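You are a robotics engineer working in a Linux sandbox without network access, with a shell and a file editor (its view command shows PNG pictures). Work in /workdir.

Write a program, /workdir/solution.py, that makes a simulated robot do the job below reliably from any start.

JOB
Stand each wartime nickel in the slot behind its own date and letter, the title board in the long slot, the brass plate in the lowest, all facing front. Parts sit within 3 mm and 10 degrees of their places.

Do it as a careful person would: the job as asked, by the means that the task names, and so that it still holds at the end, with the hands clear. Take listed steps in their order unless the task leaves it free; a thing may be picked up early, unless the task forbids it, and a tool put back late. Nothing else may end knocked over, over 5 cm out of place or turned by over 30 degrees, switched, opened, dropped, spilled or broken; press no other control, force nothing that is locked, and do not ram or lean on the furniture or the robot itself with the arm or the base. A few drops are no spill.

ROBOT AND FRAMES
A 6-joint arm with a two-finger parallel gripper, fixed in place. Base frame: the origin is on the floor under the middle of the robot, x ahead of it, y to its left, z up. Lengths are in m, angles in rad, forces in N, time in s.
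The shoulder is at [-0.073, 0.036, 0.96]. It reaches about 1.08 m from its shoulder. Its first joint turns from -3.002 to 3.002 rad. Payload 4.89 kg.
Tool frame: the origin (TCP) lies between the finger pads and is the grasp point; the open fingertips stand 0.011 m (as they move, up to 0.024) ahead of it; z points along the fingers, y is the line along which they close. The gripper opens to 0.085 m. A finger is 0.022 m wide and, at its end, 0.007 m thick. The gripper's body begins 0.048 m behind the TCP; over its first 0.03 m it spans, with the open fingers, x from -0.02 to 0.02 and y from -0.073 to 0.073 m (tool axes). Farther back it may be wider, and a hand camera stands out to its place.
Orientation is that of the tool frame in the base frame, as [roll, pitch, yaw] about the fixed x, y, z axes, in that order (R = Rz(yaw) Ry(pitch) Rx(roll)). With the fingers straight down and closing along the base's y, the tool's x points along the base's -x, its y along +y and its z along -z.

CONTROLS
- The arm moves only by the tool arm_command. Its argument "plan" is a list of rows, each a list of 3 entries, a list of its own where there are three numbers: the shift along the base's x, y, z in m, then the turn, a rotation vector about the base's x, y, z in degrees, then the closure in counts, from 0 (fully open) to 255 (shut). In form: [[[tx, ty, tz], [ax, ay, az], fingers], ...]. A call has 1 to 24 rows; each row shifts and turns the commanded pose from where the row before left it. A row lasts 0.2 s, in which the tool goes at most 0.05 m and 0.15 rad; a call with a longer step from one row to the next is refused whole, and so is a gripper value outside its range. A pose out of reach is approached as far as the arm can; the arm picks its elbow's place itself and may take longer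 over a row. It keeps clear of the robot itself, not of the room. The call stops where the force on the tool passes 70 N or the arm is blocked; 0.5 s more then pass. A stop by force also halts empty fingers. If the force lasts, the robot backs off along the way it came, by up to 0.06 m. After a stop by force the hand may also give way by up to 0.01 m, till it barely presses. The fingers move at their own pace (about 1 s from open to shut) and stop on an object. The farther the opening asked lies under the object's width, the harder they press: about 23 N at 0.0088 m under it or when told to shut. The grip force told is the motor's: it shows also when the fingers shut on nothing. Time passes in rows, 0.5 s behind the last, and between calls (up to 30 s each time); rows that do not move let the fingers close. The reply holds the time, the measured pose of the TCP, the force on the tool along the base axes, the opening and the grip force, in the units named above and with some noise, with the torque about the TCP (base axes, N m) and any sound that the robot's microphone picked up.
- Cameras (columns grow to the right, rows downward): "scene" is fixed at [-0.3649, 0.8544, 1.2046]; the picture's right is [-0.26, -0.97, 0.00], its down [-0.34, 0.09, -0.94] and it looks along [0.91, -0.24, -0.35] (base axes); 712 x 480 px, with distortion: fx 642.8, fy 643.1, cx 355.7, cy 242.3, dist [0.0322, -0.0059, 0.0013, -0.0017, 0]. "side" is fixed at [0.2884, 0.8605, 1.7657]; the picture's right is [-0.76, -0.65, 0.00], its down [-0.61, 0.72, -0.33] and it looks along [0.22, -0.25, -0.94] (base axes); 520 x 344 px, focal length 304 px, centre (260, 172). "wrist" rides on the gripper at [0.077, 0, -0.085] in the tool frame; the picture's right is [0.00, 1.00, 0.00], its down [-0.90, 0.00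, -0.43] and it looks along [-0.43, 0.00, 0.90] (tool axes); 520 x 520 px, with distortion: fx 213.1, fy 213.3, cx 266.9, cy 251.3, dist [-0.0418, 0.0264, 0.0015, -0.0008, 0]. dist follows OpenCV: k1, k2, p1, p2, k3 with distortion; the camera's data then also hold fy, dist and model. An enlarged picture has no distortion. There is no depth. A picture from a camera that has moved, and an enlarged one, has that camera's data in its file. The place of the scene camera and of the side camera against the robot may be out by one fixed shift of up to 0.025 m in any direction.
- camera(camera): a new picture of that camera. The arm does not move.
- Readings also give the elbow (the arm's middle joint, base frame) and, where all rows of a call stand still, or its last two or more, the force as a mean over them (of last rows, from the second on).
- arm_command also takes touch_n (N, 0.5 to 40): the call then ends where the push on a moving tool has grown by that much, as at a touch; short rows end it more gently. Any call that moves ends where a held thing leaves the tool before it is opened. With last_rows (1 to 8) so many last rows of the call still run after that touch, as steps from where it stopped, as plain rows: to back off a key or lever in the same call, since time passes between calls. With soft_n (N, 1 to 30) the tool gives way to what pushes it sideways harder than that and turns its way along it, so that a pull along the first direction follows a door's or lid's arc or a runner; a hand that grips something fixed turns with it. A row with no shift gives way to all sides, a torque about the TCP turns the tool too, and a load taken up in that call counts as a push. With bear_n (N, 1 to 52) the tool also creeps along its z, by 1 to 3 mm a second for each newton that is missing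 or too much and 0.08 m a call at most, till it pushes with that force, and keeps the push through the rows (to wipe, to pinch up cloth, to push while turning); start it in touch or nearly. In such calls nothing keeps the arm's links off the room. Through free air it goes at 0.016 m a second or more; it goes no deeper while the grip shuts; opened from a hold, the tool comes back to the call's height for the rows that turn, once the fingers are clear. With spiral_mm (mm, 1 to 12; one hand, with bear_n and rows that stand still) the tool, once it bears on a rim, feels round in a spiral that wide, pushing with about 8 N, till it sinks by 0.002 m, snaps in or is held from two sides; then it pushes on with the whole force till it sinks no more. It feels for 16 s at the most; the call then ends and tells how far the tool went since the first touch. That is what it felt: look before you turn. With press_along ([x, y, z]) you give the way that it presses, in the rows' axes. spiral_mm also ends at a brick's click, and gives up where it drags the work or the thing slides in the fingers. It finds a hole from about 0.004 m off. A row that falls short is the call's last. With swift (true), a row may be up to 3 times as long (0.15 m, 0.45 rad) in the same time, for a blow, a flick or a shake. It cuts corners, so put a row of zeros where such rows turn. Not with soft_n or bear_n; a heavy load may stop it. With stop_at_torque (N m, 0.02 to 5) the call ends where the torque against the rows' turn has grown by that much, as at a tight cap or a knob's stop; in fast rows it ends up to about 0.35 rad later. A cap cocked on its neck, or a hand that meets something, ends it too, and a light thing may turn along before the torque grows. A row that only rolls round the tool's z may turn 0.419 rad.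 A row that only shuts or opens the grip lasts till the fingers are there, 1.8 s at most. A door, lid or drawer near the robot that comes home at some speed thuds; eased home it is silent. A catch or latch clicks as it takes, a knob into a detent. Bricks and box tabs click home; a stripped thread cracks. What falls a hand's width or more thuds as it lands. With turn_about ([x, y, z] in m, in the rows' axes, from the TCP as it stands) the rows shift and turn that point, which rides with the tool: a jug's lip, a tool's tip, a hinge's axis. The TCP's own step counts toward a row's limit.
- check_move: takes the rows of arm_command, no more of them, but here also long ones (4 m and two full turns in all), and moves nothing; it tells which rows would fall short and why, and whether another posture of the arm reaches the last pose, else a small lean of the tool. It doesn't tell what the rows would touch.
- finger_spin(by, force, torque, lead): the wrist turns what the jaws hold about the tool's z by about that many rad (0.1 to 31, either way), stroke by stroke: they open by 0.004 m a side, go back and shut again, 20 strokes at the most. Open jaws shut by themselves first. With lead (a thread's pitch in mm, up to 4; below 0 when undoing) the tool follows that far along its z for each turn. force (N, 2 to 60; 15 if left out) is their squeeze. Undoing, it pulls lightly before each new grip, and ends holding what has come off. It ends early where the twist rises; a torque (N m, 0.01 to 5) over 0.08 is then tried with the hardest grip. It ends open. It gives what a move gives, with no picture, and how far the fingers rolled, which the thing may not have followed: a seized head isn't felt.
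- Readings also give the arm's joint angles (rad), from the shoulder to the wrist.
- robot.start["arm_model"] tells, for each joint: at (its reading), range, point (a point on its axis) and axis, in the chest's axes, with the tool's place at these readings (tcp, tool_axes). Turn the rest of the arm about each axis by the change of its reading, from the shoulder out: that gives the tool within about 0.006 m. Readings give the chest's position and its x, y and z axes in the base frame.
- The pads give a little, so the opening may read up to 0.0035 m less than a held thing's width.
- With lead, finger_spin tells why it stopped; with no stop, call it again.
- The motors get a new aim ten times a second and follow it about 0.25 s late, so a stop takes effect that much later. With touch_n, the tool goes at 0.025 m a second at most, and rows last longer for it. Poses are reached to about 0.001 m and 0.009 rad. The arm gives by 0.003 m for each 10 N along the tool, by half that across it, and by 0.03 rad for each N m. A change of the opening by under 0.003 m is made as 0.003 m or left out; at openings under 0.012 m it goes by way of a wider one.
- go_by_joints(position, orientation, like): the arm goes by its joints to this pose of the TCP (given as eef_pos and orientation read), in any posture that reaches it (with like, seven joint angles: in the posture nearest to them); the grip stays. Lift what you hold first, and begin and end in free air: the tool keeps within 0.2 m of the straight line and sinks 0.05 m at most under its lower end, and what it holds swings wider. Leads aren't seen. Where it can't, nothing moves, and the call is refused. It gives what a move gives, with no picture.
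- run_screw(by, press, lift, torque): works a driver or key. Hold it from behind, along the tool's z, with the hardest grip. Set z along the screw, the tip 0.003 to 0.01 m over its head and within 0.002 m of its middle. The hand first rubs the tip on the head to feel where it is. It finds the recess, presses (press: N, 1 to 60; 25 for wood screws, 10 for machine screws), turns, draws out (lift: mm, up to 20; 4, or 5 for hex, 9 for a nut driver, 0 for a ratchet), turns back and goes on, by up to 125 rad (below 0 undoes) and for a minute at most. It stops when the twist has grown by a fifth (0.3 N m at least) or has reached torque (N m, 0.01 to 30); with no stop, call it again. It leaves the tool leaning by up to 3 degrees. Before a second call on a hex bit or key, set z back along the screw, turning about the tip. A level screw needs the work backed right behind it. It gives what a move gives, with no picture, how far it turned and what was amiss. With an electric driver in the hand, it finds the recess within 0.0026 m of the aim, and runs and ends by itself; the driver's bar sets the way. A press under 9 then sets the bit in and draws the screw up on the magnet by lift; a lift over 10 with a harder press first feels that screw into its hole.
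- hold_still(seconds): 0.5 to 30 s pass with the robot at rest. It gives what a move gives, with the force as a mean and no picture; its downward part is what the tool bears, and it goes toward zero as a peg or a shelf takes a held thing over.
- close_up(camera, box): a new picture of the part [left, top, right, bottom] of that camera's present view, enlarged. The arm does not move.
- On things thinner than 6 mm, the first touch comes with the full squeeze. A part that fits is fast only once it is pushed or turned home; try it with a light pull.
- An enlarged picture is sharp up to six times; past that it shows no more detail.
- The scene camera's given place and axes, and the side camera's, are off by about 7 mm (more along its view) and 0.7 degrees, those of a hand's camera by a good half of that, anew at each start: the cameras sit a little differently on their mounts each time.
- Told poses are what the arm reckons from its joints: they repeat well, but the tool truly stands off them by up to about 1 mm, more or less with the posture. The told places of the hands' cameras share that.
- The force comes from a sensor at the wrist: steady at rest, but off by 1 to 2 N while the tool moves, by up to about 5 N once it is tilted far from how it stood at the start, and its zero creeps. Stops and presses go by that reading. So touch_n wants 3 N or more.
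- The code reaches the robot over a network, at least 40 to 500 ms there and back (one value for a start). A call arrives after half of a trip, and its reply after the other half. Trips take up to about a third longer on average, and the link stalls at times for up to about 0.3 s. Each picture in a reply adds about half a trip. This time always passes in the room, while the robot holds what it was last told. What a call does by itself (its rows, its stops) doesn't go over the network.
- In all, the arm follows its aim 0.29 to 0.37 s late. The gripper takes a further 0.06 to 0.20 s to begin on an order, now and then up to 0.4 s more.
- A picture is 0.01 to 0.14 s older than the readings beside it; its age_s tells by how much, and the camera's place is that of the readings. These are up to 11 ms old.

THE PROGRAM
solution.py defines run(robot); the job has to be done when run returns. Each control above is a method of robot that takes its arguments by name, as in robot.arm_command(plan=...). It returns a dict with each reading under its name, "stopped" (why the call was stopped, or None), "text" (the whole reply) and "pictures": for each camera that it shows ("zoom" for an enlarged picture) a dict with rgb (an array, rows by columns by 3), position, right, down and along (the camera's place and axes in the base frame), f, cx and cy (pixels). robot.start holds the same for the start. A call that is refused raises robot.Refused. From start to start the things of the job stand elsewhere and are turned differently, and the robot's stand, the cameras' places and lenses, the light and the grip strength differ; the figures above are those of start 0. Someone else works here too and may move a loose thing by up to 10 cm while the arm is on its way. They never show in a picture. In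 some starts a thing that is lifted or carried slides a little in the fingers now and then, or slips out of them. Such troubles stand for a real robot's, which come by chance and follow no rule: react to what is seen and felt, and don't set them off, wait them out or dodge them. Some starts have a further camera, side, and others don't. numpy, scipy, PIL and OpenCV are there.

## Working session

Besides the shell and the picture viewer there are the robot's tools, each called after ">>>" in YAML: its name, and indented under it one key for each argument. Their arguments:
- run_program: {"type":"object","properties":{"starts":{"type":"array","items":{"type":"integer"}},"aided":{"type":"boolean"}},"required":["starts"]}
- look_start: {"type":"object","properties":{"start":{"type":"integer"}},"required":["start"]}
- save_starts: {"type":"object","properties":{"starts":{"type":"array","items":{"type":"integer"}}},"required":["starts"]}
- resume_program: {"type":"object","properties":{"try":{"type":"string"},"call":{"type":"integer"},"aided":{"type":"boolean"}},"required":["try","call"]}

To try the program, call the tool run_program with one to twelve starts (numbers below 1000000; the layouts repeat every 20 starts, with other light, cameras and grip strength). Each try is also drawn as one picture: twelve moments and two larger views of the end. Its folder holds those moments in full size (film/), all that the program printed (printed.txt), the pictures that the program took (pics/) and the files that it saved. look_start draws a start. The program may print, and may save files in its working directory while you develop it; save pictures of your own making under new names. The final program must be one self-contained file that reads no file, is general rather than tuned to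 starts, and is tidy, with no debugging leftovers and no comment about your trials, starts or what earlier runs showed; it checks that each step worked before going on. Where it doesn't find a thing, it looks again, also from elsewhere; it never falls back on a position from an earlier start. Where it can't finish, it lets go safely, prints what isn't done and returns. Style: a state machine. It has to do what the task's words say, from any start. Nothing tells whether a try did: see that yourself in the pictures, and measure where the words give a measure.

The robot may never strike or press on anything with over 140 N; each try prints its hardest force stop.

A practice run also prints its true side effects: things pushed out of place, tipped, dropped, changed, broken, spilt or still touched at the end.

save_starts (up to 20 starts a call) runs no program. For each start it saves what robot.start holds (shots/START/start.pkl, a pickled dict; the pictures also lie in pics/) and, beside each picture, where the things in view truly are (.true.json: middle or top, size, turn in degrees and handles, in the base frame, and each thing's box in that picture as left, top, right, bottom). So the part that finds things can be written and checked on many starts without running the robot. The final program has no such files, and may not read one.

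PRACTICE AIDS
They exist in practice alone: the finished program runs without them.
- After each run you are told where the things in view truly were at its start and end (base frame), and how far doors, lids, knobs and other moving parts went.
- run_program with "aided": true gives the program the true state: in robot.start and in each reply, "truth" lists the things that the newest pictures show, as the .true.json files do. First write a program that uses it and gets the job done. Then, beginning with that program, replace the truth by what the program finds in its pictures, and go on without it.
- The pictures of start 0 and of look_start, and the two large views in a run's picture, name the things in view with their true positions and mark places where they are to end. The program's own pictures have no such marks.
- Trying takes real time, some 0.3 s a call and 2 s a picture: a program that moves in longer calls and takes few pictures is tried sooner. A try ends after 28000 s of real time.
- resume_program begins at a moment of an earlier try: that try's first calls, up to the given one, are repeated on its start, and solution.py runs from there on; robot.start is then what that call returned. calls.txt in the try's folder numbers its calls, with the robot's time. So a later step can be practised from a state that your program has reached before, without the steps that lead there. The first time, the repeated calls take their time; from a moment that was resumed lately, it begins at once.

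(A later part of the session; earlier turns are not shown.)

>>> run_program:
  starts: [1,2,7,8,9,12]
  aided: true

```text
start 1: the program ran to its end; ended at 976 s after 456 calls; force stops 0; side effects: none; picture: runs/015_start1/film.png
truly, at the start (base frame, m): stepped coin stand middle [0.541, 0.603, 0.795], turned -50.0 degrees; wartime nickel holder middle [0.682, 0.411, 0.793], turned -47.0 degrees; wartime nickel holder middle [0.277, 0.751, 0.793], turned -33.0 degrees; wartime nickel holder middle [0.688, 0.308, 0.793], turned -47.0 degrees; wartime nickel holder middle [0.245, 0.85, 0.793], turned -33.0 degrees; wartime nickel holder middle [0.38, 0.763, 0.793], turned -33.0 degrees; wartime nickel holder middle [0.737, 0.353, 0.793], turned -47.0 degrees; wartime nickel holder middle [0.209, 0.794, 0.793], turned -33.0 degrees; wartime nickel holder middle [0.634, 0.366, 0.793], turned -47.0 degrees; wartime nickel holder middle [0.743, 0.249, 0.793], turned -47.0 degrees; wartime nickel holder middle [0.344, 0.708, 0.793], turned -33.0 degrees; wartime nickel holder middle [0.312, 0.806, 0.793], turned -33.0 degrees; title board middle [0.788, 0.4, 0.81], turned -47.0 degrees; brass plate middle [0.35, 0.865, 0.782], turned -33.0 degrees
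truly, at the end (base frame, m): stepped coin stand middle [0.541, 0.603, 0.795], turned -50.0 degrees; wartime nickel holder middle [0.445, 0.645, 0.806], turned -49.0 degrees; wartime nickel holder middle [0.486, 0.597, 0.806], turned -49.0 degrees; wartime nickel holder middle [0.525, 0.548, 0.806], turned -50.0 degrees; wartime nickel holder middle [0.567, 0.502, 0.806], turned -50.0 degrees; wartime nickel holder middle [0.481, 0.676, 0.826], turned -50.0 degrees; wartime nickel holder middle [0.522, 0.629, 0.826], turned -50.0 degrees; wartime nickel holder middle [0.563, 0.58, 0.826], turned -49.0 degrees; wartime nickel holder middle [0.604, 0.532, 0.826], turned -49.0 degrees; wartime nickel holder middle [0.539, 0.683, 0.846], turned -49.0 degrees; wartime nickel holder middle [0.579, 0.635, 0.846], turned -49.0 degrees; wartime nickel holder middle [0.62, 0.588, 0.846], turned -50.0 degrees; title board middle [0.801, 0.451, 0.778], turned -47.0 degrees; brass plate middle [0.474, 0.546, 0.78], turned -50.0 degrees; first nickel board middle [0.314, 0.808, 0.768], turned -33.0 degrees; second nickel board middle [0.738, 0.354, 0.774], turned -47.0 degrees
Not done: title board

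start 2: the program ran to its end; ended at 1405 s after 630 calls; force stops 0; side effects: none; picture: runs/015_start2/film.png
truly, at the start (base frame, m): stepped coin stand middle [0.535, 0.632, 0.795], turned -42.0 degrees; wartime nickel holder middle [0.722, 0.465, 0.793], turned -37.0 degrees; wartime nickel holder middle [0.31, 0.8, 0.793], turned -39.0 degrees; wartime nickel holder middle [0.746, 0.364, 0.793], turned -37.0 degrees; wartime nickel holder middle [0.29, 0.902, 0.793], turned -39.0 degrees; wartime nickel holder middle [0.414, 0.8, 0.793], turned -39.0 degrees; wartime nickel holder middle [0.786, 0.417, 0.793], turned -37.0 degrees; wartime nickel holder middle [0.249, 0.851, 0.793], turned -39.0 degrees; wartime nickel holder middle [0.682, 0.412, 0.793], turned -37.0 degrees; wartime nickel holder middle [0.81, 0.316, 0.793], turned -37.0 degrees; wartime nickel holder middle [0.372, 0.749, 0.793], turned -39.0 degrees; wartime nickel holder middle [0.352, 0.851, 0.793], turned -39.0 degrees; title board middle [0.828, 0.473, 0.81], turned -37.0 degrees; brass plate middle [0.397, 0.905, 0.782], turned -39.0 degrees; first nickel board middle [0.354, 0.852, 0.768], turned -39.0 degrees
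truly, at the end (base frame, m): stepped coin stand middle [0.535, 0.633, 0.795], turned -42.0 degrees; wartime nickel holder middle [0.432, 0.66, 0.806], turned -42.0 degrees; wartime nickel holder middle [0.48, 0.62, 0.806], turned -42.0 degrees; wartime nickel holder middle [0.527, 0.577, 0.806], turned -43.0 degrees; wartime nickel holder middle [0.573, 0.535, 0.806], turned -42.0 degrees; wartime nickel holder middle [0.466, 0.697, 0.826], turned -42.0 degrees; wartime nickel holder middle [0.512, 0.655, 0.826], turned -42.0 degrees; wartime nickel holder middle [0.559, 0.613, 0.826], turned -42.0 degrees; wartime nickel holder middle [0.606, 0.57, 0.826], turned -42.0 degrees; wartime nickel holder middle [0.522, 0.712, 0.846], turned -42.0 degrees; wartime nickel holder middle [0.569, 0.669, 0.846], turned -42.0 degrees; wartime nickel holder middle [0.614, 0.627, 0.846], turned -42.0 degrees; title board middle [0.811, 0.457, 0.787], turned -37.0 degrees; brass plate middle [0.475, 0.567, 0.78], turned -42.0 degrees; second nickel board middle [0.786, 0.416, 0.774], turned -37.0 degrees; nickel middle [0.832, 0.794, 0.763], turned -55.0 degrees
Not done: title board

start 7: the program ran to its end; ended at 1200 s after 557 calls; force stops 0; side effects: none; picture: runs/015_start7/film.png
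truly, at the start (base frame, m): stepped coin stand middle [0.478, 0.596, 0.795], turned -42.0 degrees; wartime nickel holder middle [0.615, 0.413, 0.793], turned -41.0 degrees; wartime nickel holder middle [0.213, 0.763, 0.793], turned -46.0 degrees; wartime nickel holder middle [0.632, 0.311, 0.793], turned -41.0 degrees; wartime nickel holder middle [0.204, 0.867, 0.793], turned -46.0 degrees; wartime nickel holder middle [0.316, 0.752, 0.793], turned -46.0 degrees; wartime nickel holder middle [0.675, 0.361, 0.793], turned -41.0 degrees; wartime nickel holder middle [0.157, 0.821, 0.793], turned -46.0 degrees; wartime nickel holder middle [0.572, 0.363, 0.793], turned -41.0 degrees; wartime nickel holder middle [0.693, 0.259, 0.793], turned -41.0 degrees; wartime nickel holder middle [0.269, 0.706, 0.793], turned -46.0 degrees; wartime nickel holder middle [0.26, 0.81, 0.793], turned -46.0 degrees; title board middle [0.721, 0.414, 0.81], turned -41.0 degrees; brass plate middle [0.31, 0.859, 0.782], turned -46.0 degrees
truly, at the end (base frame, m): stepped coin stand middle [0.478, 0.596, 0.795], turned -42.0 degrees; wartime nickel holder middle [0.377, 0.624, 0.806], turned -42.0 degrees; wartime nickel holder middle [0.424, 0.583, 0.806], turned -41.0 degrees; wartime nickel holder middle [0.471, 0.54, 0.806], turned -42.0 degrees; wartime nickel holder middle [0.518, 0.498, 0.806], turned -42.0 degrees; wartime nickel holder middle [0.408, 0.66, 0.826], turned -42.0 degrees; wartime nickel holder middle [0.456, 0.618, 0.826], turned -42.0 degrees; wartime nickel holder middle [0.503, 0.576, 0.826], turned -42.0 degrees; wartime nickel holder middle [0.549, 0.535, 0.826], turned -42.0 degrees; wartime nickel holder middle [0.464, 0.675, 0.846], turned -42.0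 degrees; wartime nickel holder middle [0.511, 0.633, 0.846], turned -42.0 degrees; wartime nickel holder middle [0.558, 0.591, 0.846], turned -42.0 degrees; title board middle [0.535, 0.66, 0.854], turned -42.0 degrees; brass plate middle [0.419, 0.53, 0.78], turned -42.0 degrees; first nickel board middle [0.259, 0.808, 0.768], turned -46.0 degrees; second nickel board middle [0.675, 0.36, 0.774], turned -41.0 degrees
All parts stand in their slots.

start 8: the program ran to its end; ended at 1047 s after 494 calls; force stops 0; side effects: none; picture: runs/015_start8/film.png
truly, at the start (base frame, m): stepped coin stand middle [0.568, 0.57, 0.795], turned -41.0 degrees; wartime nickel holder middle [0.725, 0.402, 0.793], turned -47.0 degrees; wartime nickel holder middle [0.305, 0.745, 0.793], turned -56.0 degrees; wartime nickel holder middle [0.731, 0.298, 0.793], turned -47.0 degrees; wartime nickel holder middle [0.315, 0.848, 0.793], turned -56.0 degrees; wartime nickel holder middle [0.405, 0.716, 0.793], turned -56.0 degrees; wartime nickel holder middle [0.78, 0.343, 0.793], turned -47.0 degrees; wartime nickel holder middle [0.26, 0.811, 0.793], turned -56.0 degrees; wartime nickel holder middle [0.677, 0.357, 0.793], turned -47.0 degrees; wartime nickel holder middle [0.785, 0.24, 0.793], turned -47.0 degrees; wartime nickel holder middle [0.35, 0.678, 0.793], turned -56.0 degrees; wartime nickel holder middle [0.36, 0.782, 0.793], turned -56.0 degrees; title board middle [0.831, 0.39, 0.81], turned -47.0 degrees; brass plate middle [0.418, 0.821, 0.782], turned -56.0 degrees; second nickel board middle [0.781, 0.344, 0.774], turned -47.0 degrees
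truly, at the end (base frame, m): stepped coin stand middle [0.568, 0.57, 0.795], turned -41.0 degrees; wartime nickel holder middle [0.466, 0.597, 0.806], turned -41.0 degrees; wartime nickel holder middle [0.514, 0.556, 0.806], turned -41.0 degrees; wartime nickel holder middle [0.562, 0.514, 0.806], turned -41.0 degrees; wartime nickel holder middle [0.609, 0.473, 0.806], turned -41.0 degrees; wartime nickel holder middle [0.498, 0.633, 0.826], turned -41.0 degrees; wartime nickel holder middle [0.546, 0.592, 0.826], turned -41.0 degrees; wartime nickel holder middle [0.593, 0.55, 0.826], turned -41.0 degrees; wartime nickel holder middle [0.64, 0.509, 0.826], turned -41.0 degrees; wartime nickel holder middle [0.553, 0.649, 0.846], turned -41.0 degrees; wartime nickel holder middle [0.601, 0.607, 0.846], turned -41.0 degrees; wartime nickel holder middle [0.648, 0.566, 0.846], turned -41.0 degrees; title board middle [0.624, 0.634, 0.854], turned -41.0 degrees; brass plate middle [0.51, 0.503, 0.78], turned -41.0 degrees; second nickel board middle [0.78, 0.343, 0.774], turned -48.0 degrees
truly, parts that move: coin case lid turns from 0 (shut) to 105 (open) degrees: -0 at the start, -0 to -0 on the way, -0 at the end
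All parts stand in their slots.

start 9: the program ran to its end; ended at 1290 s after 604 calls; force stops 0; side effects: none; picture: runs/015_start9/film.png
truly, at the start (base frame, m): stepped coin stand middle [0.469, 0.517, 0.795], turned -44.0 degrees; wartime nickel holder middle [0.627, 0.371, 0.793], turned -55.0 degrees; wartime nickel holder middle [0.186, 0.734, 0.793], turned -55.0 degrees; wartime nickel holder middle [0.618, 0.268, 0.793], turned -55.0 degrees; wartime nickel holder middle [0.194, 0.838, 0.793], turned -55.0 degrees; wartime nickel holder middle [0.286, 0.707, 0.793], turned -55.0 degrees; wartime nickel holder middle [0.672, 0.305, 0.793], turned -55.0 degrees; wartime nickel holder middle [0.14, 0.8, 0.793], turned -55.0 degrees; wartime nickel holder middle [0.572, 0.334, 0.793], turned -55.0 degrees; wartime nickel holder middle [0.663, 0.202, 0.793], turned -55.0 degrees; wartime nickel holder middle [0.232, 0.669, 0.793], turned -55.0 degrees; wartime nickel holder middle [0.24, 0.772, 0.793], turned -55.0 degrees; title board middle [0.73, 0.345, 0.81], turned -55.0 degrees; brass plate middle [0.297, 0.812, 0.782], turned -55.0 degrees; second nickel board middle [0.674, 0.307, 0.774], turned -55.0 degrees
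truly, at the end (base frame, m): stepped coin stand middle [0.469, 0.517, 0.795], turned -44.0 degrees; wartime nickel holder middle [0.369, 0.549, 0.806], turned -44.0 degrees; wartime nickel holder middle [0.415, 0.506, 0.806], turned -44.0 degrees; wartime nickel holder middle [0.459, 0.462, 0.806], turned -44.0 degrees; wartime nickel holder middle [0.505, 0.419, 0.806], turned -44.0 degrees; wartime nickel holder middle [0.401, 0.584, 0.826], turned -44.0 degrees; wartime nickel holder middle [0.447, 0.54, 0.826], turned -44.0 degrees; wartime nickel holder middle [0.493, 0.497, 0.826], turned -43.0 degrees; wartime nickel holder middle [0.539, 0.453, 0.826], turned -44.0 degrees; wartime nickel holder middle [0.458, 0.597, 0.846], turned -44.0 degrees; wartime nickel holder middle [0.503, 0.553, 0.846], turned -44.0 degrees; wartime nickel holder middle [0.549, 0.51, 0.846], turned -44.0 degrees; title board middle [0.529, 0.58, 0.854], turned -44.0 degrees; brass plate middle [0.408, 0.454, 0.78], turned -44.0 degrees; second nickel board middle [0.674, 0.307, 0.774], turned -55.0 degrees; first nickel board middle [0.242, 0.774, 0.768], turned -55.0 degrees
All parts stand in their slots.

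start 12: the program ran to its end; ended at 2618 s after 1130 calls; force stops 0; side effects: none; picture: runs/015_start12/film.png
truly, at the start (base frame, m): stepped coin stand middle [0.485, 0.644, 0.795], turned -51.0 degrees; wartime nickel holder middle [0.655, 0.451, 0.793], turned -37.0 degrees; wartime nickel holder middle [0.248, 0.801, 0.793], turned -42.0 degrees; wartime nickel holder middle [0.678, 0.35, 0.793], turned -37.0 degrees; wartime nickel holder middle [0.232, 0.904, 0.793], turned -42.0 degrees; wartime nickel holder middle [0.351, 0.797, 0.793], turned -42.0 degrees; wartime nickel holder middle [0.718, 0.403, 0.793], turned -37.0 degrees; wartime nickel holder middle [0.188, 0.855, 0.793], turned -42.0 degrees; wartime nickel holder middle [0.615, 0.399, 0.793], turned -37.0 degrees; wartime nickel holder middle [0.742, 0.302, 0.793], turned -37.0 degrees; wartime nickel holder middle [0.307, 0.748, 0.793], turned -42.0 degrees; wartime nickel holder middle [0.292, 0.85, 0.793], turned -42.0 degrees; title board middle [0.761, 0.459, 0.81], turned -37.0 degrees; brass plate middle [0.338, 0.903, 0.782], turned -42.0 degrees
truly, at the end (base frame, m): stepped coin stand middle [0.485, 0.644, 0.795], turned -51.0 degrees; wartime nickel holder middle [0.389, 0.688, 0.806], turned -51.0 degrees; wartime nickel holder middle [0.429, 0.64, 0.806], turned -51.0 degrees; wartime nickel holder middle [0.469, 0.59, 0.806], turned -51.0 degrees; wartime nickel holder middle [0.508, 0.541, 0.806], turned -51.0 degrees; wartime nickel holder middle [0.426, 0.718, 0.826], turned -51.0 degrees; wartime nickel holder middle [0.466, 0.669, 0.826], turned -51.0 degrees; wartime nickel holder middle [0.505, 0.621, 0.826], turned -51.0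 degrees; wartime nickel holder middle [0.545, 0.571, 0.826], turned -51.0 degrees; wartime nickel holder middle [0.484, 0.724, 0.846], turned -51.0 degrees; wartime nickel holder middle [0.523, 0.675, 0.846], turned -51.0 degrees; wartime nickel holder middle [0.562, 0.626, 0.846], turned -51.0 degrees; title board middle [0.628, 0.366, 0.78], turned -23.0 degrees; brass plate middle [0.416, 0.588, 0.78], turned -51.0 degrees; second nickel board middle [0.702, 0.376, 0.774], turned -32.0 degrees; nickel middle [0.714, 0.842, 0.763], turned -35.0 degrees
truly, parts that move: coin case lid turns from 0 (shut) to 105 (open) degrees: -0 at the start, -0 to -0 on the way, -0 at the end; scale tare button slides from 0 (shut) to 2 (open) mm: -0 at the start, -0 to -0 on the way, -0 at the end; scale power button slides from 0 (shut) to 2 (open) mm: -0 at the start, -0 to -0 on the way, -0 at the end
Not done: title board
```

```bash
cd /workdir; for s in 1 2 7; do echo "== $s"; sed -n '/INJECT drop/,$p' runs/015_start$s/dev.txt | grep -v "placed=True" | cut -c1-150; done
```

```text
== 1
    INJECT drop 0.06673546340156852
[315-318 t658 c0.0] sight_slot title board  err[0.6 1.4 0.5] yaw0.6 tilt0/0 [542.5 603.4 760.5] -49.45
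[318-318 t658 c0.0] lose title board 
[318-318 t658 c0.0] choose title board title board
    outline 0.82 [801.6 451.  777.4]
    noted title board placed=False seen10 at[800.4 450.1 779.2] up0.93 err[ 0.2 -0.8 -1.4] yaw0.1 tilt111/111
[318-327 t681 c5.5] search title board 
[327-329 t693 c0.2] sight_part brass plate err[0.8 1.  0.5] yaw0.3 tilt1/0
[329-341 t716 c0.2] take brass plate E cost=0.0 z=[ 0.  0. -1.] tilt=1 spare=15 w=0.07
[342-344 t722 c0.9] sight_slot brass plate  err[0.5 1.3 0.6] yaw0.6 tilt0/0 [542.2 603.4 760.6] -49.42
    push 12N gap -0.4 at[-0.7  0.3 -0.4] rot[0.6 0.4 0. ] [0.0, 0.5, 10.7] [-0.13, 0.07, 0.03]
[344-352 t740 c0.1] insert brass plate 
[355-361 t754 c2.1] verify brass plate 
[361-361 t754 c3.1] choose title board title board
    outline 0.89 [802.  451.1 777.5]
    noted title board placed=False seen12 at[800.7 450.2 779.2] up0.93 err[ 0.4 -0.9 -1.2] yaw0.1 tilt111/111
[361-370 t779 c9.0] search title board 
[370-370 t779 c3.2] choose title board title board
    outline 0.90 [801.8 451.3 777. ]
    noted title board placed=False seen11 at[800.6 450.4 778.9] up0.94 err[ 0.2 -0.7 -0.9] yaw0.1 tilt111/111
[370-379 t813 c8.4] search title board 
[379-379 t813 c2.0] choose title board title board
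    outline 0.90 [802.  450.9 777.3]
    noted title board placed=False seen12 at[800.7 450.2 779.2] up0.93 err[ 0.3 -0.8 -1.1] yaw0.1 tilt111/111
[379-388 t846 c3.1] search title board 
[388-388 t846 c0.9] choose title board title board
    outline 0.92 [802.  450.9 777.4]
    noted title board placed=False seen12 at[800.8 450.2 779. ] up0.93 err[ 0.5 -0.7 -1. ] yaw0.1 tilt111/111
[388-398 t873 c4.3] search title board 
[398-398 t873 c0.0] choose title board title board
    INJECT lean 1945 D 1
    INJECT lean 1943 P -1
    noted 1945 D placed=False seen1 [-0.   0.1  4.2] [-1.7 -0.1 -0. ] err[-0.3 -1.5  4.5] yaw0.5 tilt2/7
    noted 1945 D placed=False seen1 at[581.5 636.4 848.7] up0.12 err[ 0.2 -1.1  2.5] yaw0.6 tilt7/7
    noted 1945 D placed=False seen2 at[582.1 636.9 846.3] up0.15 err[ 0.2 -0.   0.3] yaw0.5 tilt9/7
[398-438 t944 c2.4] inspect brass plate leads [ 0.  -0.1]
[438-438 t944 c0.0] choose 1945 D 1945 D
[438-444 t958 c0.1] straighten 1945 D 
[447-449 t964 c0.5] verify 1945 D 
[449-449 t964 c0.0] choose 1945 D 1945 D
[449-455 t974 c1.6] inspect brass plate leads [ 0.  -0.1]
[455-455 t974 c0.0] choose brass plate brass plate
[455-456 t976 c0.0] finish brass plate 
== 2
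    INJECT drop 0.003338098369279874
[412-415 t945 c0.0] sight_slot title board  err[-0.7  0.2 -0.3] yaw0.1 tilt0/0 [534.6 632.6 759.7] -41.95
[415-415 t945 c0.0] lose title board 
[415-415 t945 c0.0] choose title board title board
    outline 0.80 [824.1 474.3 789. ]
    noted title board placed=False seen9 at[822.8 472.8 791. ] up1.00 err[-0.2  0.  -1.7] yaw0.8 tilt91/90
[415-424 t967 c5.4] search title board 
[424-424 t967 c0.0] sight_part title board err[-0.2  0.  -1.7] yaw0.8 tilt91/90
[424-432 t993 c0.9] take title board C cost=6.0 z=[0.7 0.7 0. ] tilt=45 spare=75 w=0.0852
[433-436 t1003 c1.6] sight_slot title board  err[-0.6  0.4 -0.1] yaw0.1 tilt0/0 [534.8 632.6 759.9] -41.91
    push 7N gap 20.6 at[-20.8  -0.8  -0. ] rot[0.5 0.  1.1] [-1.0, -0.2, 6.5] [0.04, -0.06, 0.05]
[436-445 t1021 c0.1] insert title board 
[445-447 t1026 c1.4] sight_slot title board  err[-0.5  0.3 -0.4] yaw0.1 tilt0/0 [534.7 632.5 759.6] -41.88
    push 7N gap 21.3 at[-21.4  -0.7   0.4] rot[-0.3 -0.   0.3] [-1.2, -0.9, 6.5] [0.08, -0.07, -0.02]
[447-453 t1040 c0.1] insert title board 
    push 11N gap 3.0 at[-3.1 -7.1  0.3] rot[-0.3 -0.   0.6] [-1.1, -0.6, 11.3] [0.06, -0.22, -0.05]
    push 7N gap 7.9 at[-7.8 -0.2  0.1] rot[ 0.2  0.1 -0.4] [-1.2, -1.0, 5.4] [0.14, -0.18, -0.05]
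    push 7N gap 8.1 at[-8.2  0.8  0.1] rot[0.2 0.1 0.7] [-1.6, -1.2, 6.8] [0.11, -0.02, -0.01]
    push 7N gap 5.2 at[-5.2 -1.6  0.6] rot[ 0.2 -0.2 -0.2] [-1.0, -1.3, 6.0] [0.1, -0.03, 0.0]
    push 7N gap 8.6 at[-8.6  0.2  2.4] rot[ 0.2 -0.1 -0.2] [-1.0, -1.3, 5.4] [0.14, -0.11, -0.12]
    push 7N gap 8.0 at[-8.  -0.1 -1.7] rot[ 0.1  0.2 -0. ] [-1.2, -0.8, 6.1] [0.1, -0.11, -0.27]
    push 7N gap 9.0 at[-9.3  2.3  1.3] rot[-0.   0.4  2. ] [-1.9, -1.2, 4.7] [0.14, -0.24, -0.11]
    push 7N gap 3.6 at[-3.5 -3.1 -0.7] rot[ 0.  -0.4 -0.4] [-0.8, -0.6, 6.1] [0.23, -0.11, -0.01]
    push 7N gap 10.1 at[-10.3   4.3  -0.1] rot[-0.   0.   1.3] [-2.3, -1.9, 6.1] [0.1, -0.17, -0.05]
[453-505 t1130 c0.7] feel_about title board 
[505-512 t1149 c0.1] put_back title board 
    outline 0.95 [810.9 457.9 785.7]
    noted title board placed=False seen12 at[810.  456.4 785.9] up0.92 err[-0.5  0.6 -1.4] yaw0.3 tilt67/67
[512-522 t1173 c5.7] search title board 
[522-524 t1185 c0.1] sight_part brass plate err[ 0.   0.5 -0.4] yaw-0.1 tilt1/0
[524-536 t1206 c0.1] take brass plate E cost=0.0 z=[ 0.   0.3 -1. ] tilt=15 spare=20 w=0.07
[537-539 t1211 c0.3] sight_slot brass plate  err[ 0.  -0.3 -0.5] yaw0.1 tilt0/0 [534.7 632.6 759.5] -41.93
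    push 12N gap -0.2 at[-0.4 -0.6 -0.1] rot[ 0.8  0.2 -0.2] [-0.7, 0.0, 11.9] [0.21, -0.1, 0.01]
[539-545 t1226 c0.1] insert brass plate 
[548-554 t1239 c1.1] verify brass plate 
[554-554 t1239 c1.6] choose title board title board
    outline 0.95 [810.7 457.9 785.9]
    noted title board placed=False seen12 at[809.9 456.5 785.9] up0.92 err[-0.6  0.6 -1.4] yaw0.2 tilt67/67
[554-563 t1261 c4.5] search title board 
[563-563 t1261 c1.4] choose title board title board
    outline 0.94 [810.9 458.  786.2]
    noted title board placed=False seen12 at[809.9 456.5 786. ] up0.92 err[-0.6  0.5 -1.4] yaw0.3 tilt67/67
[563-572 t1289 c3.9] search title board 
[572-572 t1289 c1.1] choose title board title board
    outline 0.93 [810.9 458.1 786.3]
    noted title board placed=False seen12 at[809.9 456.5 786. ] up0.92 err[-0.6  0.5 -1.3] yaw0.3 tilt67/67
[572-581 t1315 c4.3] search title board 
[581-581 t1315 c0.0] choose title board title board
    INJECT lean 1945 D 1
    INJECT lean 1942 P -1
    noted 1945 D placed=False seen1 [-0.3  0.1  4. ] [-1.6  0.   0. ] err[-0.4 -1.9  3.4] yaw0.1 tilt2/7
    noted 1945 D placed=False seen1 at[569.1 671.  847.7] up0.12 err[ 0.  -1.5  1.5] yaw0.1 tilt7/7
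    noted 1945 D placed=False seen2 at[569.4 671.  846.1] up0.15 err[ 0.2 -1.2 -0.1] yaw-0.1 tilt9/7
[581-609 t1371 c2.4] inspect brass plate leads [-0.1 -0.7]
[609-609 t1371 c0.0] choose 1945 D 1945 D
[609-616 t1385 c0.1] straighten 1945 D 
[619-621 t1392 c0.5] verify 1945 D 
[621-621 t1392 c0.0] choose 1945 D 1945 D
[621-629 t1404 c1.8] inspect brass plate leads [-0.1 -0.7]
[629-629 t1404 c0.0] choose brass plate brass plate
[629-630 t1405 c0.0] finish brass plate 
== 7
    INJECT drop 0.22254059839276816
[328-331 t698 c0.0] sight_slot title board  err[ 0.  -0.7 -0.5] yaw0.3 tilt0/0 [477.6 595.5 759.5] -41.66
[331-331 t698 c0.0] lose title board 
[331-331 t698 c0.0] choose title board title board
    outline 0.96 [717.2 511.8 767.7]
    outline 0.95 [717.3 512.  767.2]
    noted title board placed=False seen11 at[716.3 510.4 768.1] up1.00 err[-0.3  0.  -2.3] yaw0.1 tilt94/94
[331-348 t738 c16.6] search title board 
[348-348 t738 c0.0] sight_part title board err[-0.3  0.  -2.3] yaw0.1 tilt94/94
[348-357 t772 c2.0] take title board 
[357-357 t772 c0.0] sight_part title board err[-0.3  0.  -2.3] yaw0.1 tilt94/94
    outline 0.93 [717.1 511.8 767. ]
    noted title board placed=False seen11 at[716.  510.4 768.2] up1.00 err[ 0.2 -0.  -1.9] yaw0.1 tilt94/94
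[357-366 t793 c9.0] search title board 
[366-366 t793 c0.0] sight_part title board err[ 0.2 -0.  -1.9] yaw0.1 tilt94/94
[366-375 t828 c1.8] take title board 
[375-375 t828 c0.0] sight_part title board err[ 0.2 -0.  -1.9] yaw0.1 tilt94/94
    outline 0.94 [716.6 512.  766.9]
    noted title board placed=False seen11 at[715.5 510.6 768.2] up1.00 err[-0.3 -0.  -2.1] yaw0.1 tilt94/94
[375-384 t848 c5.8] search title board 
[384-384 t848 c0.0] sight_part title board err[-0.3 -0.  -2.1] yaw0.1 tilt94/94
[384-395 t886 c0.6] take title board C cost=8.0 z=[0.5 0.9 0. ] tilt=30 spare=107 w=0.0853
[396-399 t895 c1.4] sight_slot title board  err[ 0.4 -0.7 -0.6] yaw0.4 tilt0/0 [477.8 595.3 759.4] -41.62
    push 7N gap 1.2 at[-1.3 -0.5  0.5] rot[0.1 0.8 0.3] [0.3, 0.4, 5.3] [0.22, 0.11, -0.01]
[399-407 t912 c0.1] insert title board 
    noted title board placed=False seen3 [-1.2  0.  41.7] [-1.  89.9 -0.4] err[-2.8 -2.4 -2. ] yaw5.1 tilt90/90
    noted title board placed=False seen4 [-1.1  2.2 38.4] [-1.3 90.  -1.5] err[ 0.6 -0.1 -1.7] yaw-2.1 tilt90/90
[410-414 t924 c0.8] verify title board 
[414-414 t924 c0.0] sight_part title board err[ 0.6 -0.1 -1.7] yaw-2.1 tilt90/90
[414-426 t949 c0.1] take title board F cost=0.0 z=[ 0.7  0.  -0.7] tilt=45 spare=85 w=0.006
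[427-429 t956 c0.3] sight_slot title board  err[-0.1 -0.7 -0.5] yaw0.4 tilt0/0 [477.4 595.5 759.5] -41.61
    push 12N gap -0.8 at[ 0.2  0.5 -0.7] rot[-0.1 -0.5 -0.1] [-0.7, 2.0, 11.4] [-0.13, 0.02, -0.05]
[429-437 t974 c0.1] insert title board 
[440-442 t983 c0.4] verify title board 
[442-444 t987 c0.2] sight_part brass plate err[-0.2 -0.8 -0.8] yaw0.2 tilt1/0
[444-454 t1009 c0.2] take brass plate E cost=0.0 z=[ 0.  0. -1.] tilt=1 spare=36 w=0.07
[455-457 t1015 c0.5] sight_slot brass plate  err[ 0.  -0.5 -0.7] yaw0.4 tilt0/0 [477.6 595.5 759.3] -41.60
    push 12N gap -0.0 at[ 0.2  0.3 -0. ] rot[0.1 0.9 0.2] [0.1, 2.7, 10.9] [-0.24, 0.03, 0.06]
[457-465 t1033 c0.1] insert brass plate 
[468-472 t1044 c0.9] verify brass plate 
[472-472 t1044 c0.0] choose brass plate brass plate
    INJECT lean 1945 P 1
    INJECT lean 1942 S 1
    INJECT lean title board 1
    noted 1942 S placed=False seen1 at[424.5 582.4 811.2] up0.10 err[ 1.5 -2.8  4.9] yaw0.2 tilt6/7
    noted 1942 S placed=False seen1 at[424.2 583.3 808.2] up0.15 err[ 0.6 -2.2  1.9] yaw0.1 tilt8/7
    noted 1942 S placed=False seen2 at[424.7 583.6 806.3] up0.15 err[ 0.7 -1.3  0.1] yaw0.2 tilt9/7
    noted 1945 P placed=False seen1 at[464.9 674.3 850.1] up0.05 err[ 1. -3.  4.] yaw0.2 tilt3/7
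    noted 1945 P placed=False seen1 at[464.5 675.4 847.3] up0.15 err[-0.1 -2.4  1. ] yaw0.0 tilt8/7
    noted 1945 P placed=False seen2 at[464.8 675.8 846.4] up0.15 err[-0.1 -1.7  0.1] yaw0.2 tilt9/7
[472-522 t1139 c3.8] inspect brass plate leads [0.1 0.3]
[522-522 t1139 c0.0] choose 1942 S 1942 S
[522-533 t1160 c0.1] straighten 1942 S 
[536-538 t1168 c0.9] verify 1942 S 
[538-538 t1168 c0.0] choose 1945 P 1945 P
[538-547 t1184 c0.1] straighten 1945 P 
[550-552 t1191 c0.3] verify 1945 P 
[552-552 t1191 c0.0] choose 1945 P 1945 P
[552-556 t1198 c1.3] inspect brass plate leads [0.1 0.3]
[556-556 t1198 c0.0] choose brass plate brass plate
[556-557 t1200 c0.0] finish brass plate 
```

```bash
cd /workdir && for s in 8 9; do echo "== $s"; sed -n '/INJECT drop/,$p' runs/015_start$s/dev.txt | grep -v "placed=True" | grep -vE "\] (choose|sight_part|sight_slot)|outline|brass" | cut -c1-140; done
```

```text
== 8
    INJECT drop 0.217837814989062
[322-322 t658 c0.0] lose title board 
    noted title board placed=False seen0 at[743.8 367.8 779.6] up-1.00 err[ 0.6 -0.4 -0.5] yaw-0.6 tilt89/90
[322-331 t681 c8.3] search title board 
[331-338 t710 c1.1] take title board C cost=8.0 z=[ 0.6 -0.8  0. ] tilt=37 spare=163 w=0.0848
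    push 7N gap -0.3 at[ 0.2  0.6 -0.8] rot[-0.9 -0.2 -0.5] [0.2, -0.6, 7.3] [0.23, 0.11, 0.08]
[341-347 t733 c0.1] insert title board 
    noted title board placed=False seen2 [ 4.7 -1.7 36. ] [-127.    -0.8  127.5] err[ 2.3  0.3 -3.2] yaw-142.9 tilt90/90
[350-357 t756 c1.3] verify title board 
[357-368 t780 c0.2] take title board F cost=0.0 z=[ 0.7  0.  -0.7] tilt=45 spare=49 w=0.006
    push 12N gap -3.2 at[ 0.5 -0.6 -3.2] rot[ 0.6 -0.3  0. ] [1.6, 1.9, 10.5] [-0.18, -0.04, -0.18]
[372-380 t807 c0.1] insert title board 
[383-385 t816 c0.5] verify title board 
    push 12N gap -0.3 at[-0.7 -0.1 -0.3] rot[0.5 0.4 0.7] [0.0, -0.1, 12.6] [0.01, 0.08, 0.0]
    INJECT lean 1945 S 1
    INJECT lean 1942 S 1
    INJECT lean title board 1
    noted 1942 S placed=False seen1 at[516.2 555.7 811.8] up0.09 err[ 1.8 -2.2  5.6] yaw-0.4 tilt6/7
    noted 1942 S placed=False seen1 at[515.5 556.4 809.1] up0.14 err[ 0.7 -2.   2.8] yaw-0.5 tilt8/7
    noted 1942 S placed=False seen2 at[516.3 557.5 806.4] up0.15 err[ 0.5 -0.3  0.3] yaw-0.3 tilt9/7
    noted 1945 S placed=False seen1 at[649.  566.9 849.7] up0.07 err[-0.1 -1.7  3.5] yaw0.1 tilt4/7
    noted 1945 S placed=False seen1 at[649.9 567.2 848.3] up0.14 err[ 0.4 -1.   2.2] yaw0.2 tilt8/7
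    noted 1945 S placed=False seen2 at[650.6 567.7 846.7] up0.15 err[0.6 0.1 0.7] yaw-0.2 tilt9/7
[463-472 t1001 c0.1] straighten 1942 S 
[475-477 t1009 c0.4] verify 1942 S 
[477-481 t1019 c0.1] straighten 1945 S 
[484-486 t1026 c0.3] verify 1945 S 
== 9
    INJECT drop 0.2716812830070936
[371-371 t786 c0.0] lose title board 
    noted title board placed=False seen0 at[616.  357.  780.2] up-1.00 err[-1.8  0.2 -1. ] yaw-0.0 tilt89/90
[371-380 t810 c9.1] search title board 
[380-393 t852 c1.7] take title board C cost=8.0 z=[-0.7 -0.7 -0. ] tilt=46 spare=252 w=0.0848
    push 7N gap 5.1 at[ 5.1  0.5 -0.4] rot[-0.3  0.4  0.2] [-1.3, 1.2, -0.7] [-0.07, -0.09, -0.13]
[397-406 t882 c0.1] insert title board 
    push 7N gap -2.7 at[-2.5  0.6 -0.2] rot[-0.3 -0.   0.6] [-1.7, 0.5, 7.3] [0.15, 0.04, -0.16]
[408-413 t899 c0.1] insert title board 
    noted title board placed=False seen3 [-2.6 -1.5 43. ] [-126.2    2.5 -126.5] err[ 5.1 -2.5 -3. ] yaw-1.8 tilt90/90
    noted title board placed=False seen3 [-2.  -3.8 39.8] [-125.9    3.1 -125.8] err[ 1.9 -0.5 -2.7] yaw1.1 tilt90/90
[416-423 t919 c0.9] verify title board 
[423-432 t940 c0.1] take title board F cost=0.0 z=[-0.7  0.  -0.7] tilt=45 spare=160 w=0.006
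    push 12N gap 7.3 at[ 1.5 -0.3  7.5] rot[ 0.2  1.4 -0.1] [0.0, -1.3, 10.0] [0.09, 0.22, 0.08]
[436-445 t970 c0.1] insert title board 
    push 12N gap 7.6 at[ 0.7 -0.6  7.7] rot[-0.4  0.8 -0. ] [0.8, -0.8, 12.0] [0.12, 0.26, 0.05]
[447-456 t997 c0.1] insert title board 
    push 19N gap 15.3 at[-0.2 -6.3 15.4] rot[-0.3  0.7  0.4] [-4.4, 0.9, 18.4] [0.16, 0.4, 0.05]
    push 12N gap 6.0 at[ 4.6 -1.2  6.3] rot[ 0.1  2.1 -0.6] [4.0, -4.4, 5.5] [0.16, 0.25, 0.14]
    push 12N gap 6.1 at[ 3.5 -0.4  6.2] rot[-0.4  0.6 -0.2] [0.2, -0.8, 10.6] [0.06, 0.11, 0.09]
    push 12N gap 6.2 at[-2.3 -0.9  6.3] rot[-0.3  0.5  0.1] [-0.6, 0.0, 11.1] [0.08, 0.06, 0.01]
    push 12N gap 5.3 at[ 5.1 -0.5  5.3] rot[-0.7  0.3 -0.1] [-0.3, -0.3, 10.2] [0.09, 0.11, 0.01]
    push 12N gap 5.9 at[-4.5 -0.7  6. ] rot[-0.3  1.  -0.2] [0.2, 0.5, 10.5] [0.07, 0.17, 0.1]
    push 12N gap 13.9 at[-1.   2.1 13.9] rot[ 0.1 -0.2  0.2] [0.3, 0.9, 10.3] [0.23, 0.24, 0.1]
    push 12N gap 0.6 at[ 2.7 -1.1  0.8] rot[-0.2  1.7 -0.1] [-2.4, 0.9, 4.1] [-0.11, 0.04, 0.01]
[456-494 t1070 c0.4] feel_about title board 
[497-499 t1078 c0.5] verify title board 
    push 12N gap -0.7 at[ 0.1  0.6 -0.7] rot[0.4 0.5 0.1] [-0.2, 0.1, 12.2] [-0.11, 0.03, 0.02]
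    INJECT lean 1945 S 1
    INJECT lean 1942 S 1
    INJECT lean title board -1
    noted 1942 S placed=False seen1 at[414.8 507.1 811.3] up0.11 err[-0.1 -2.1  5.2] yaw0.4 tilt6/7
    noted 1942 S placed=False seen1 at[414.6 507.8 809. ] up0.14 err[-0.9 -1.5  2.8] yaw0.5 tilt8/7
    noted 1942 S placed=False seen2 at[415.1 508.1 807.6] up0.15 err[-0.7 -0.7  1.5] yaw0.4 tilt9/7
    noted 1945 S placed=False seen1 [-1.2  0.1  3.9] [-1.8  0.9  0.4] err[-3.5 -1.6  4.5] yaw1.0 tilt2/7
    noted 1945 S placed=False seen1 at[549.  512.4 848.6] up0.14 err[-1.8 -1.4  2.4] yaw1.1 tilt8/7
    noted 1945 S placed=False seen2 at[549.7 512.6 847.2] up0.15 err[-1.4 -0.7  1.1] yaw0.6 tilt9/7
[568-577 t1243 c0.1] straighten 1942 S 
[580-582 t1252 c0.2] verify 1942 S 
[582-594 t1272 c0.1] straighten 1945 S 
[597-599 t1280 c0.3] verify 1945 S 
```

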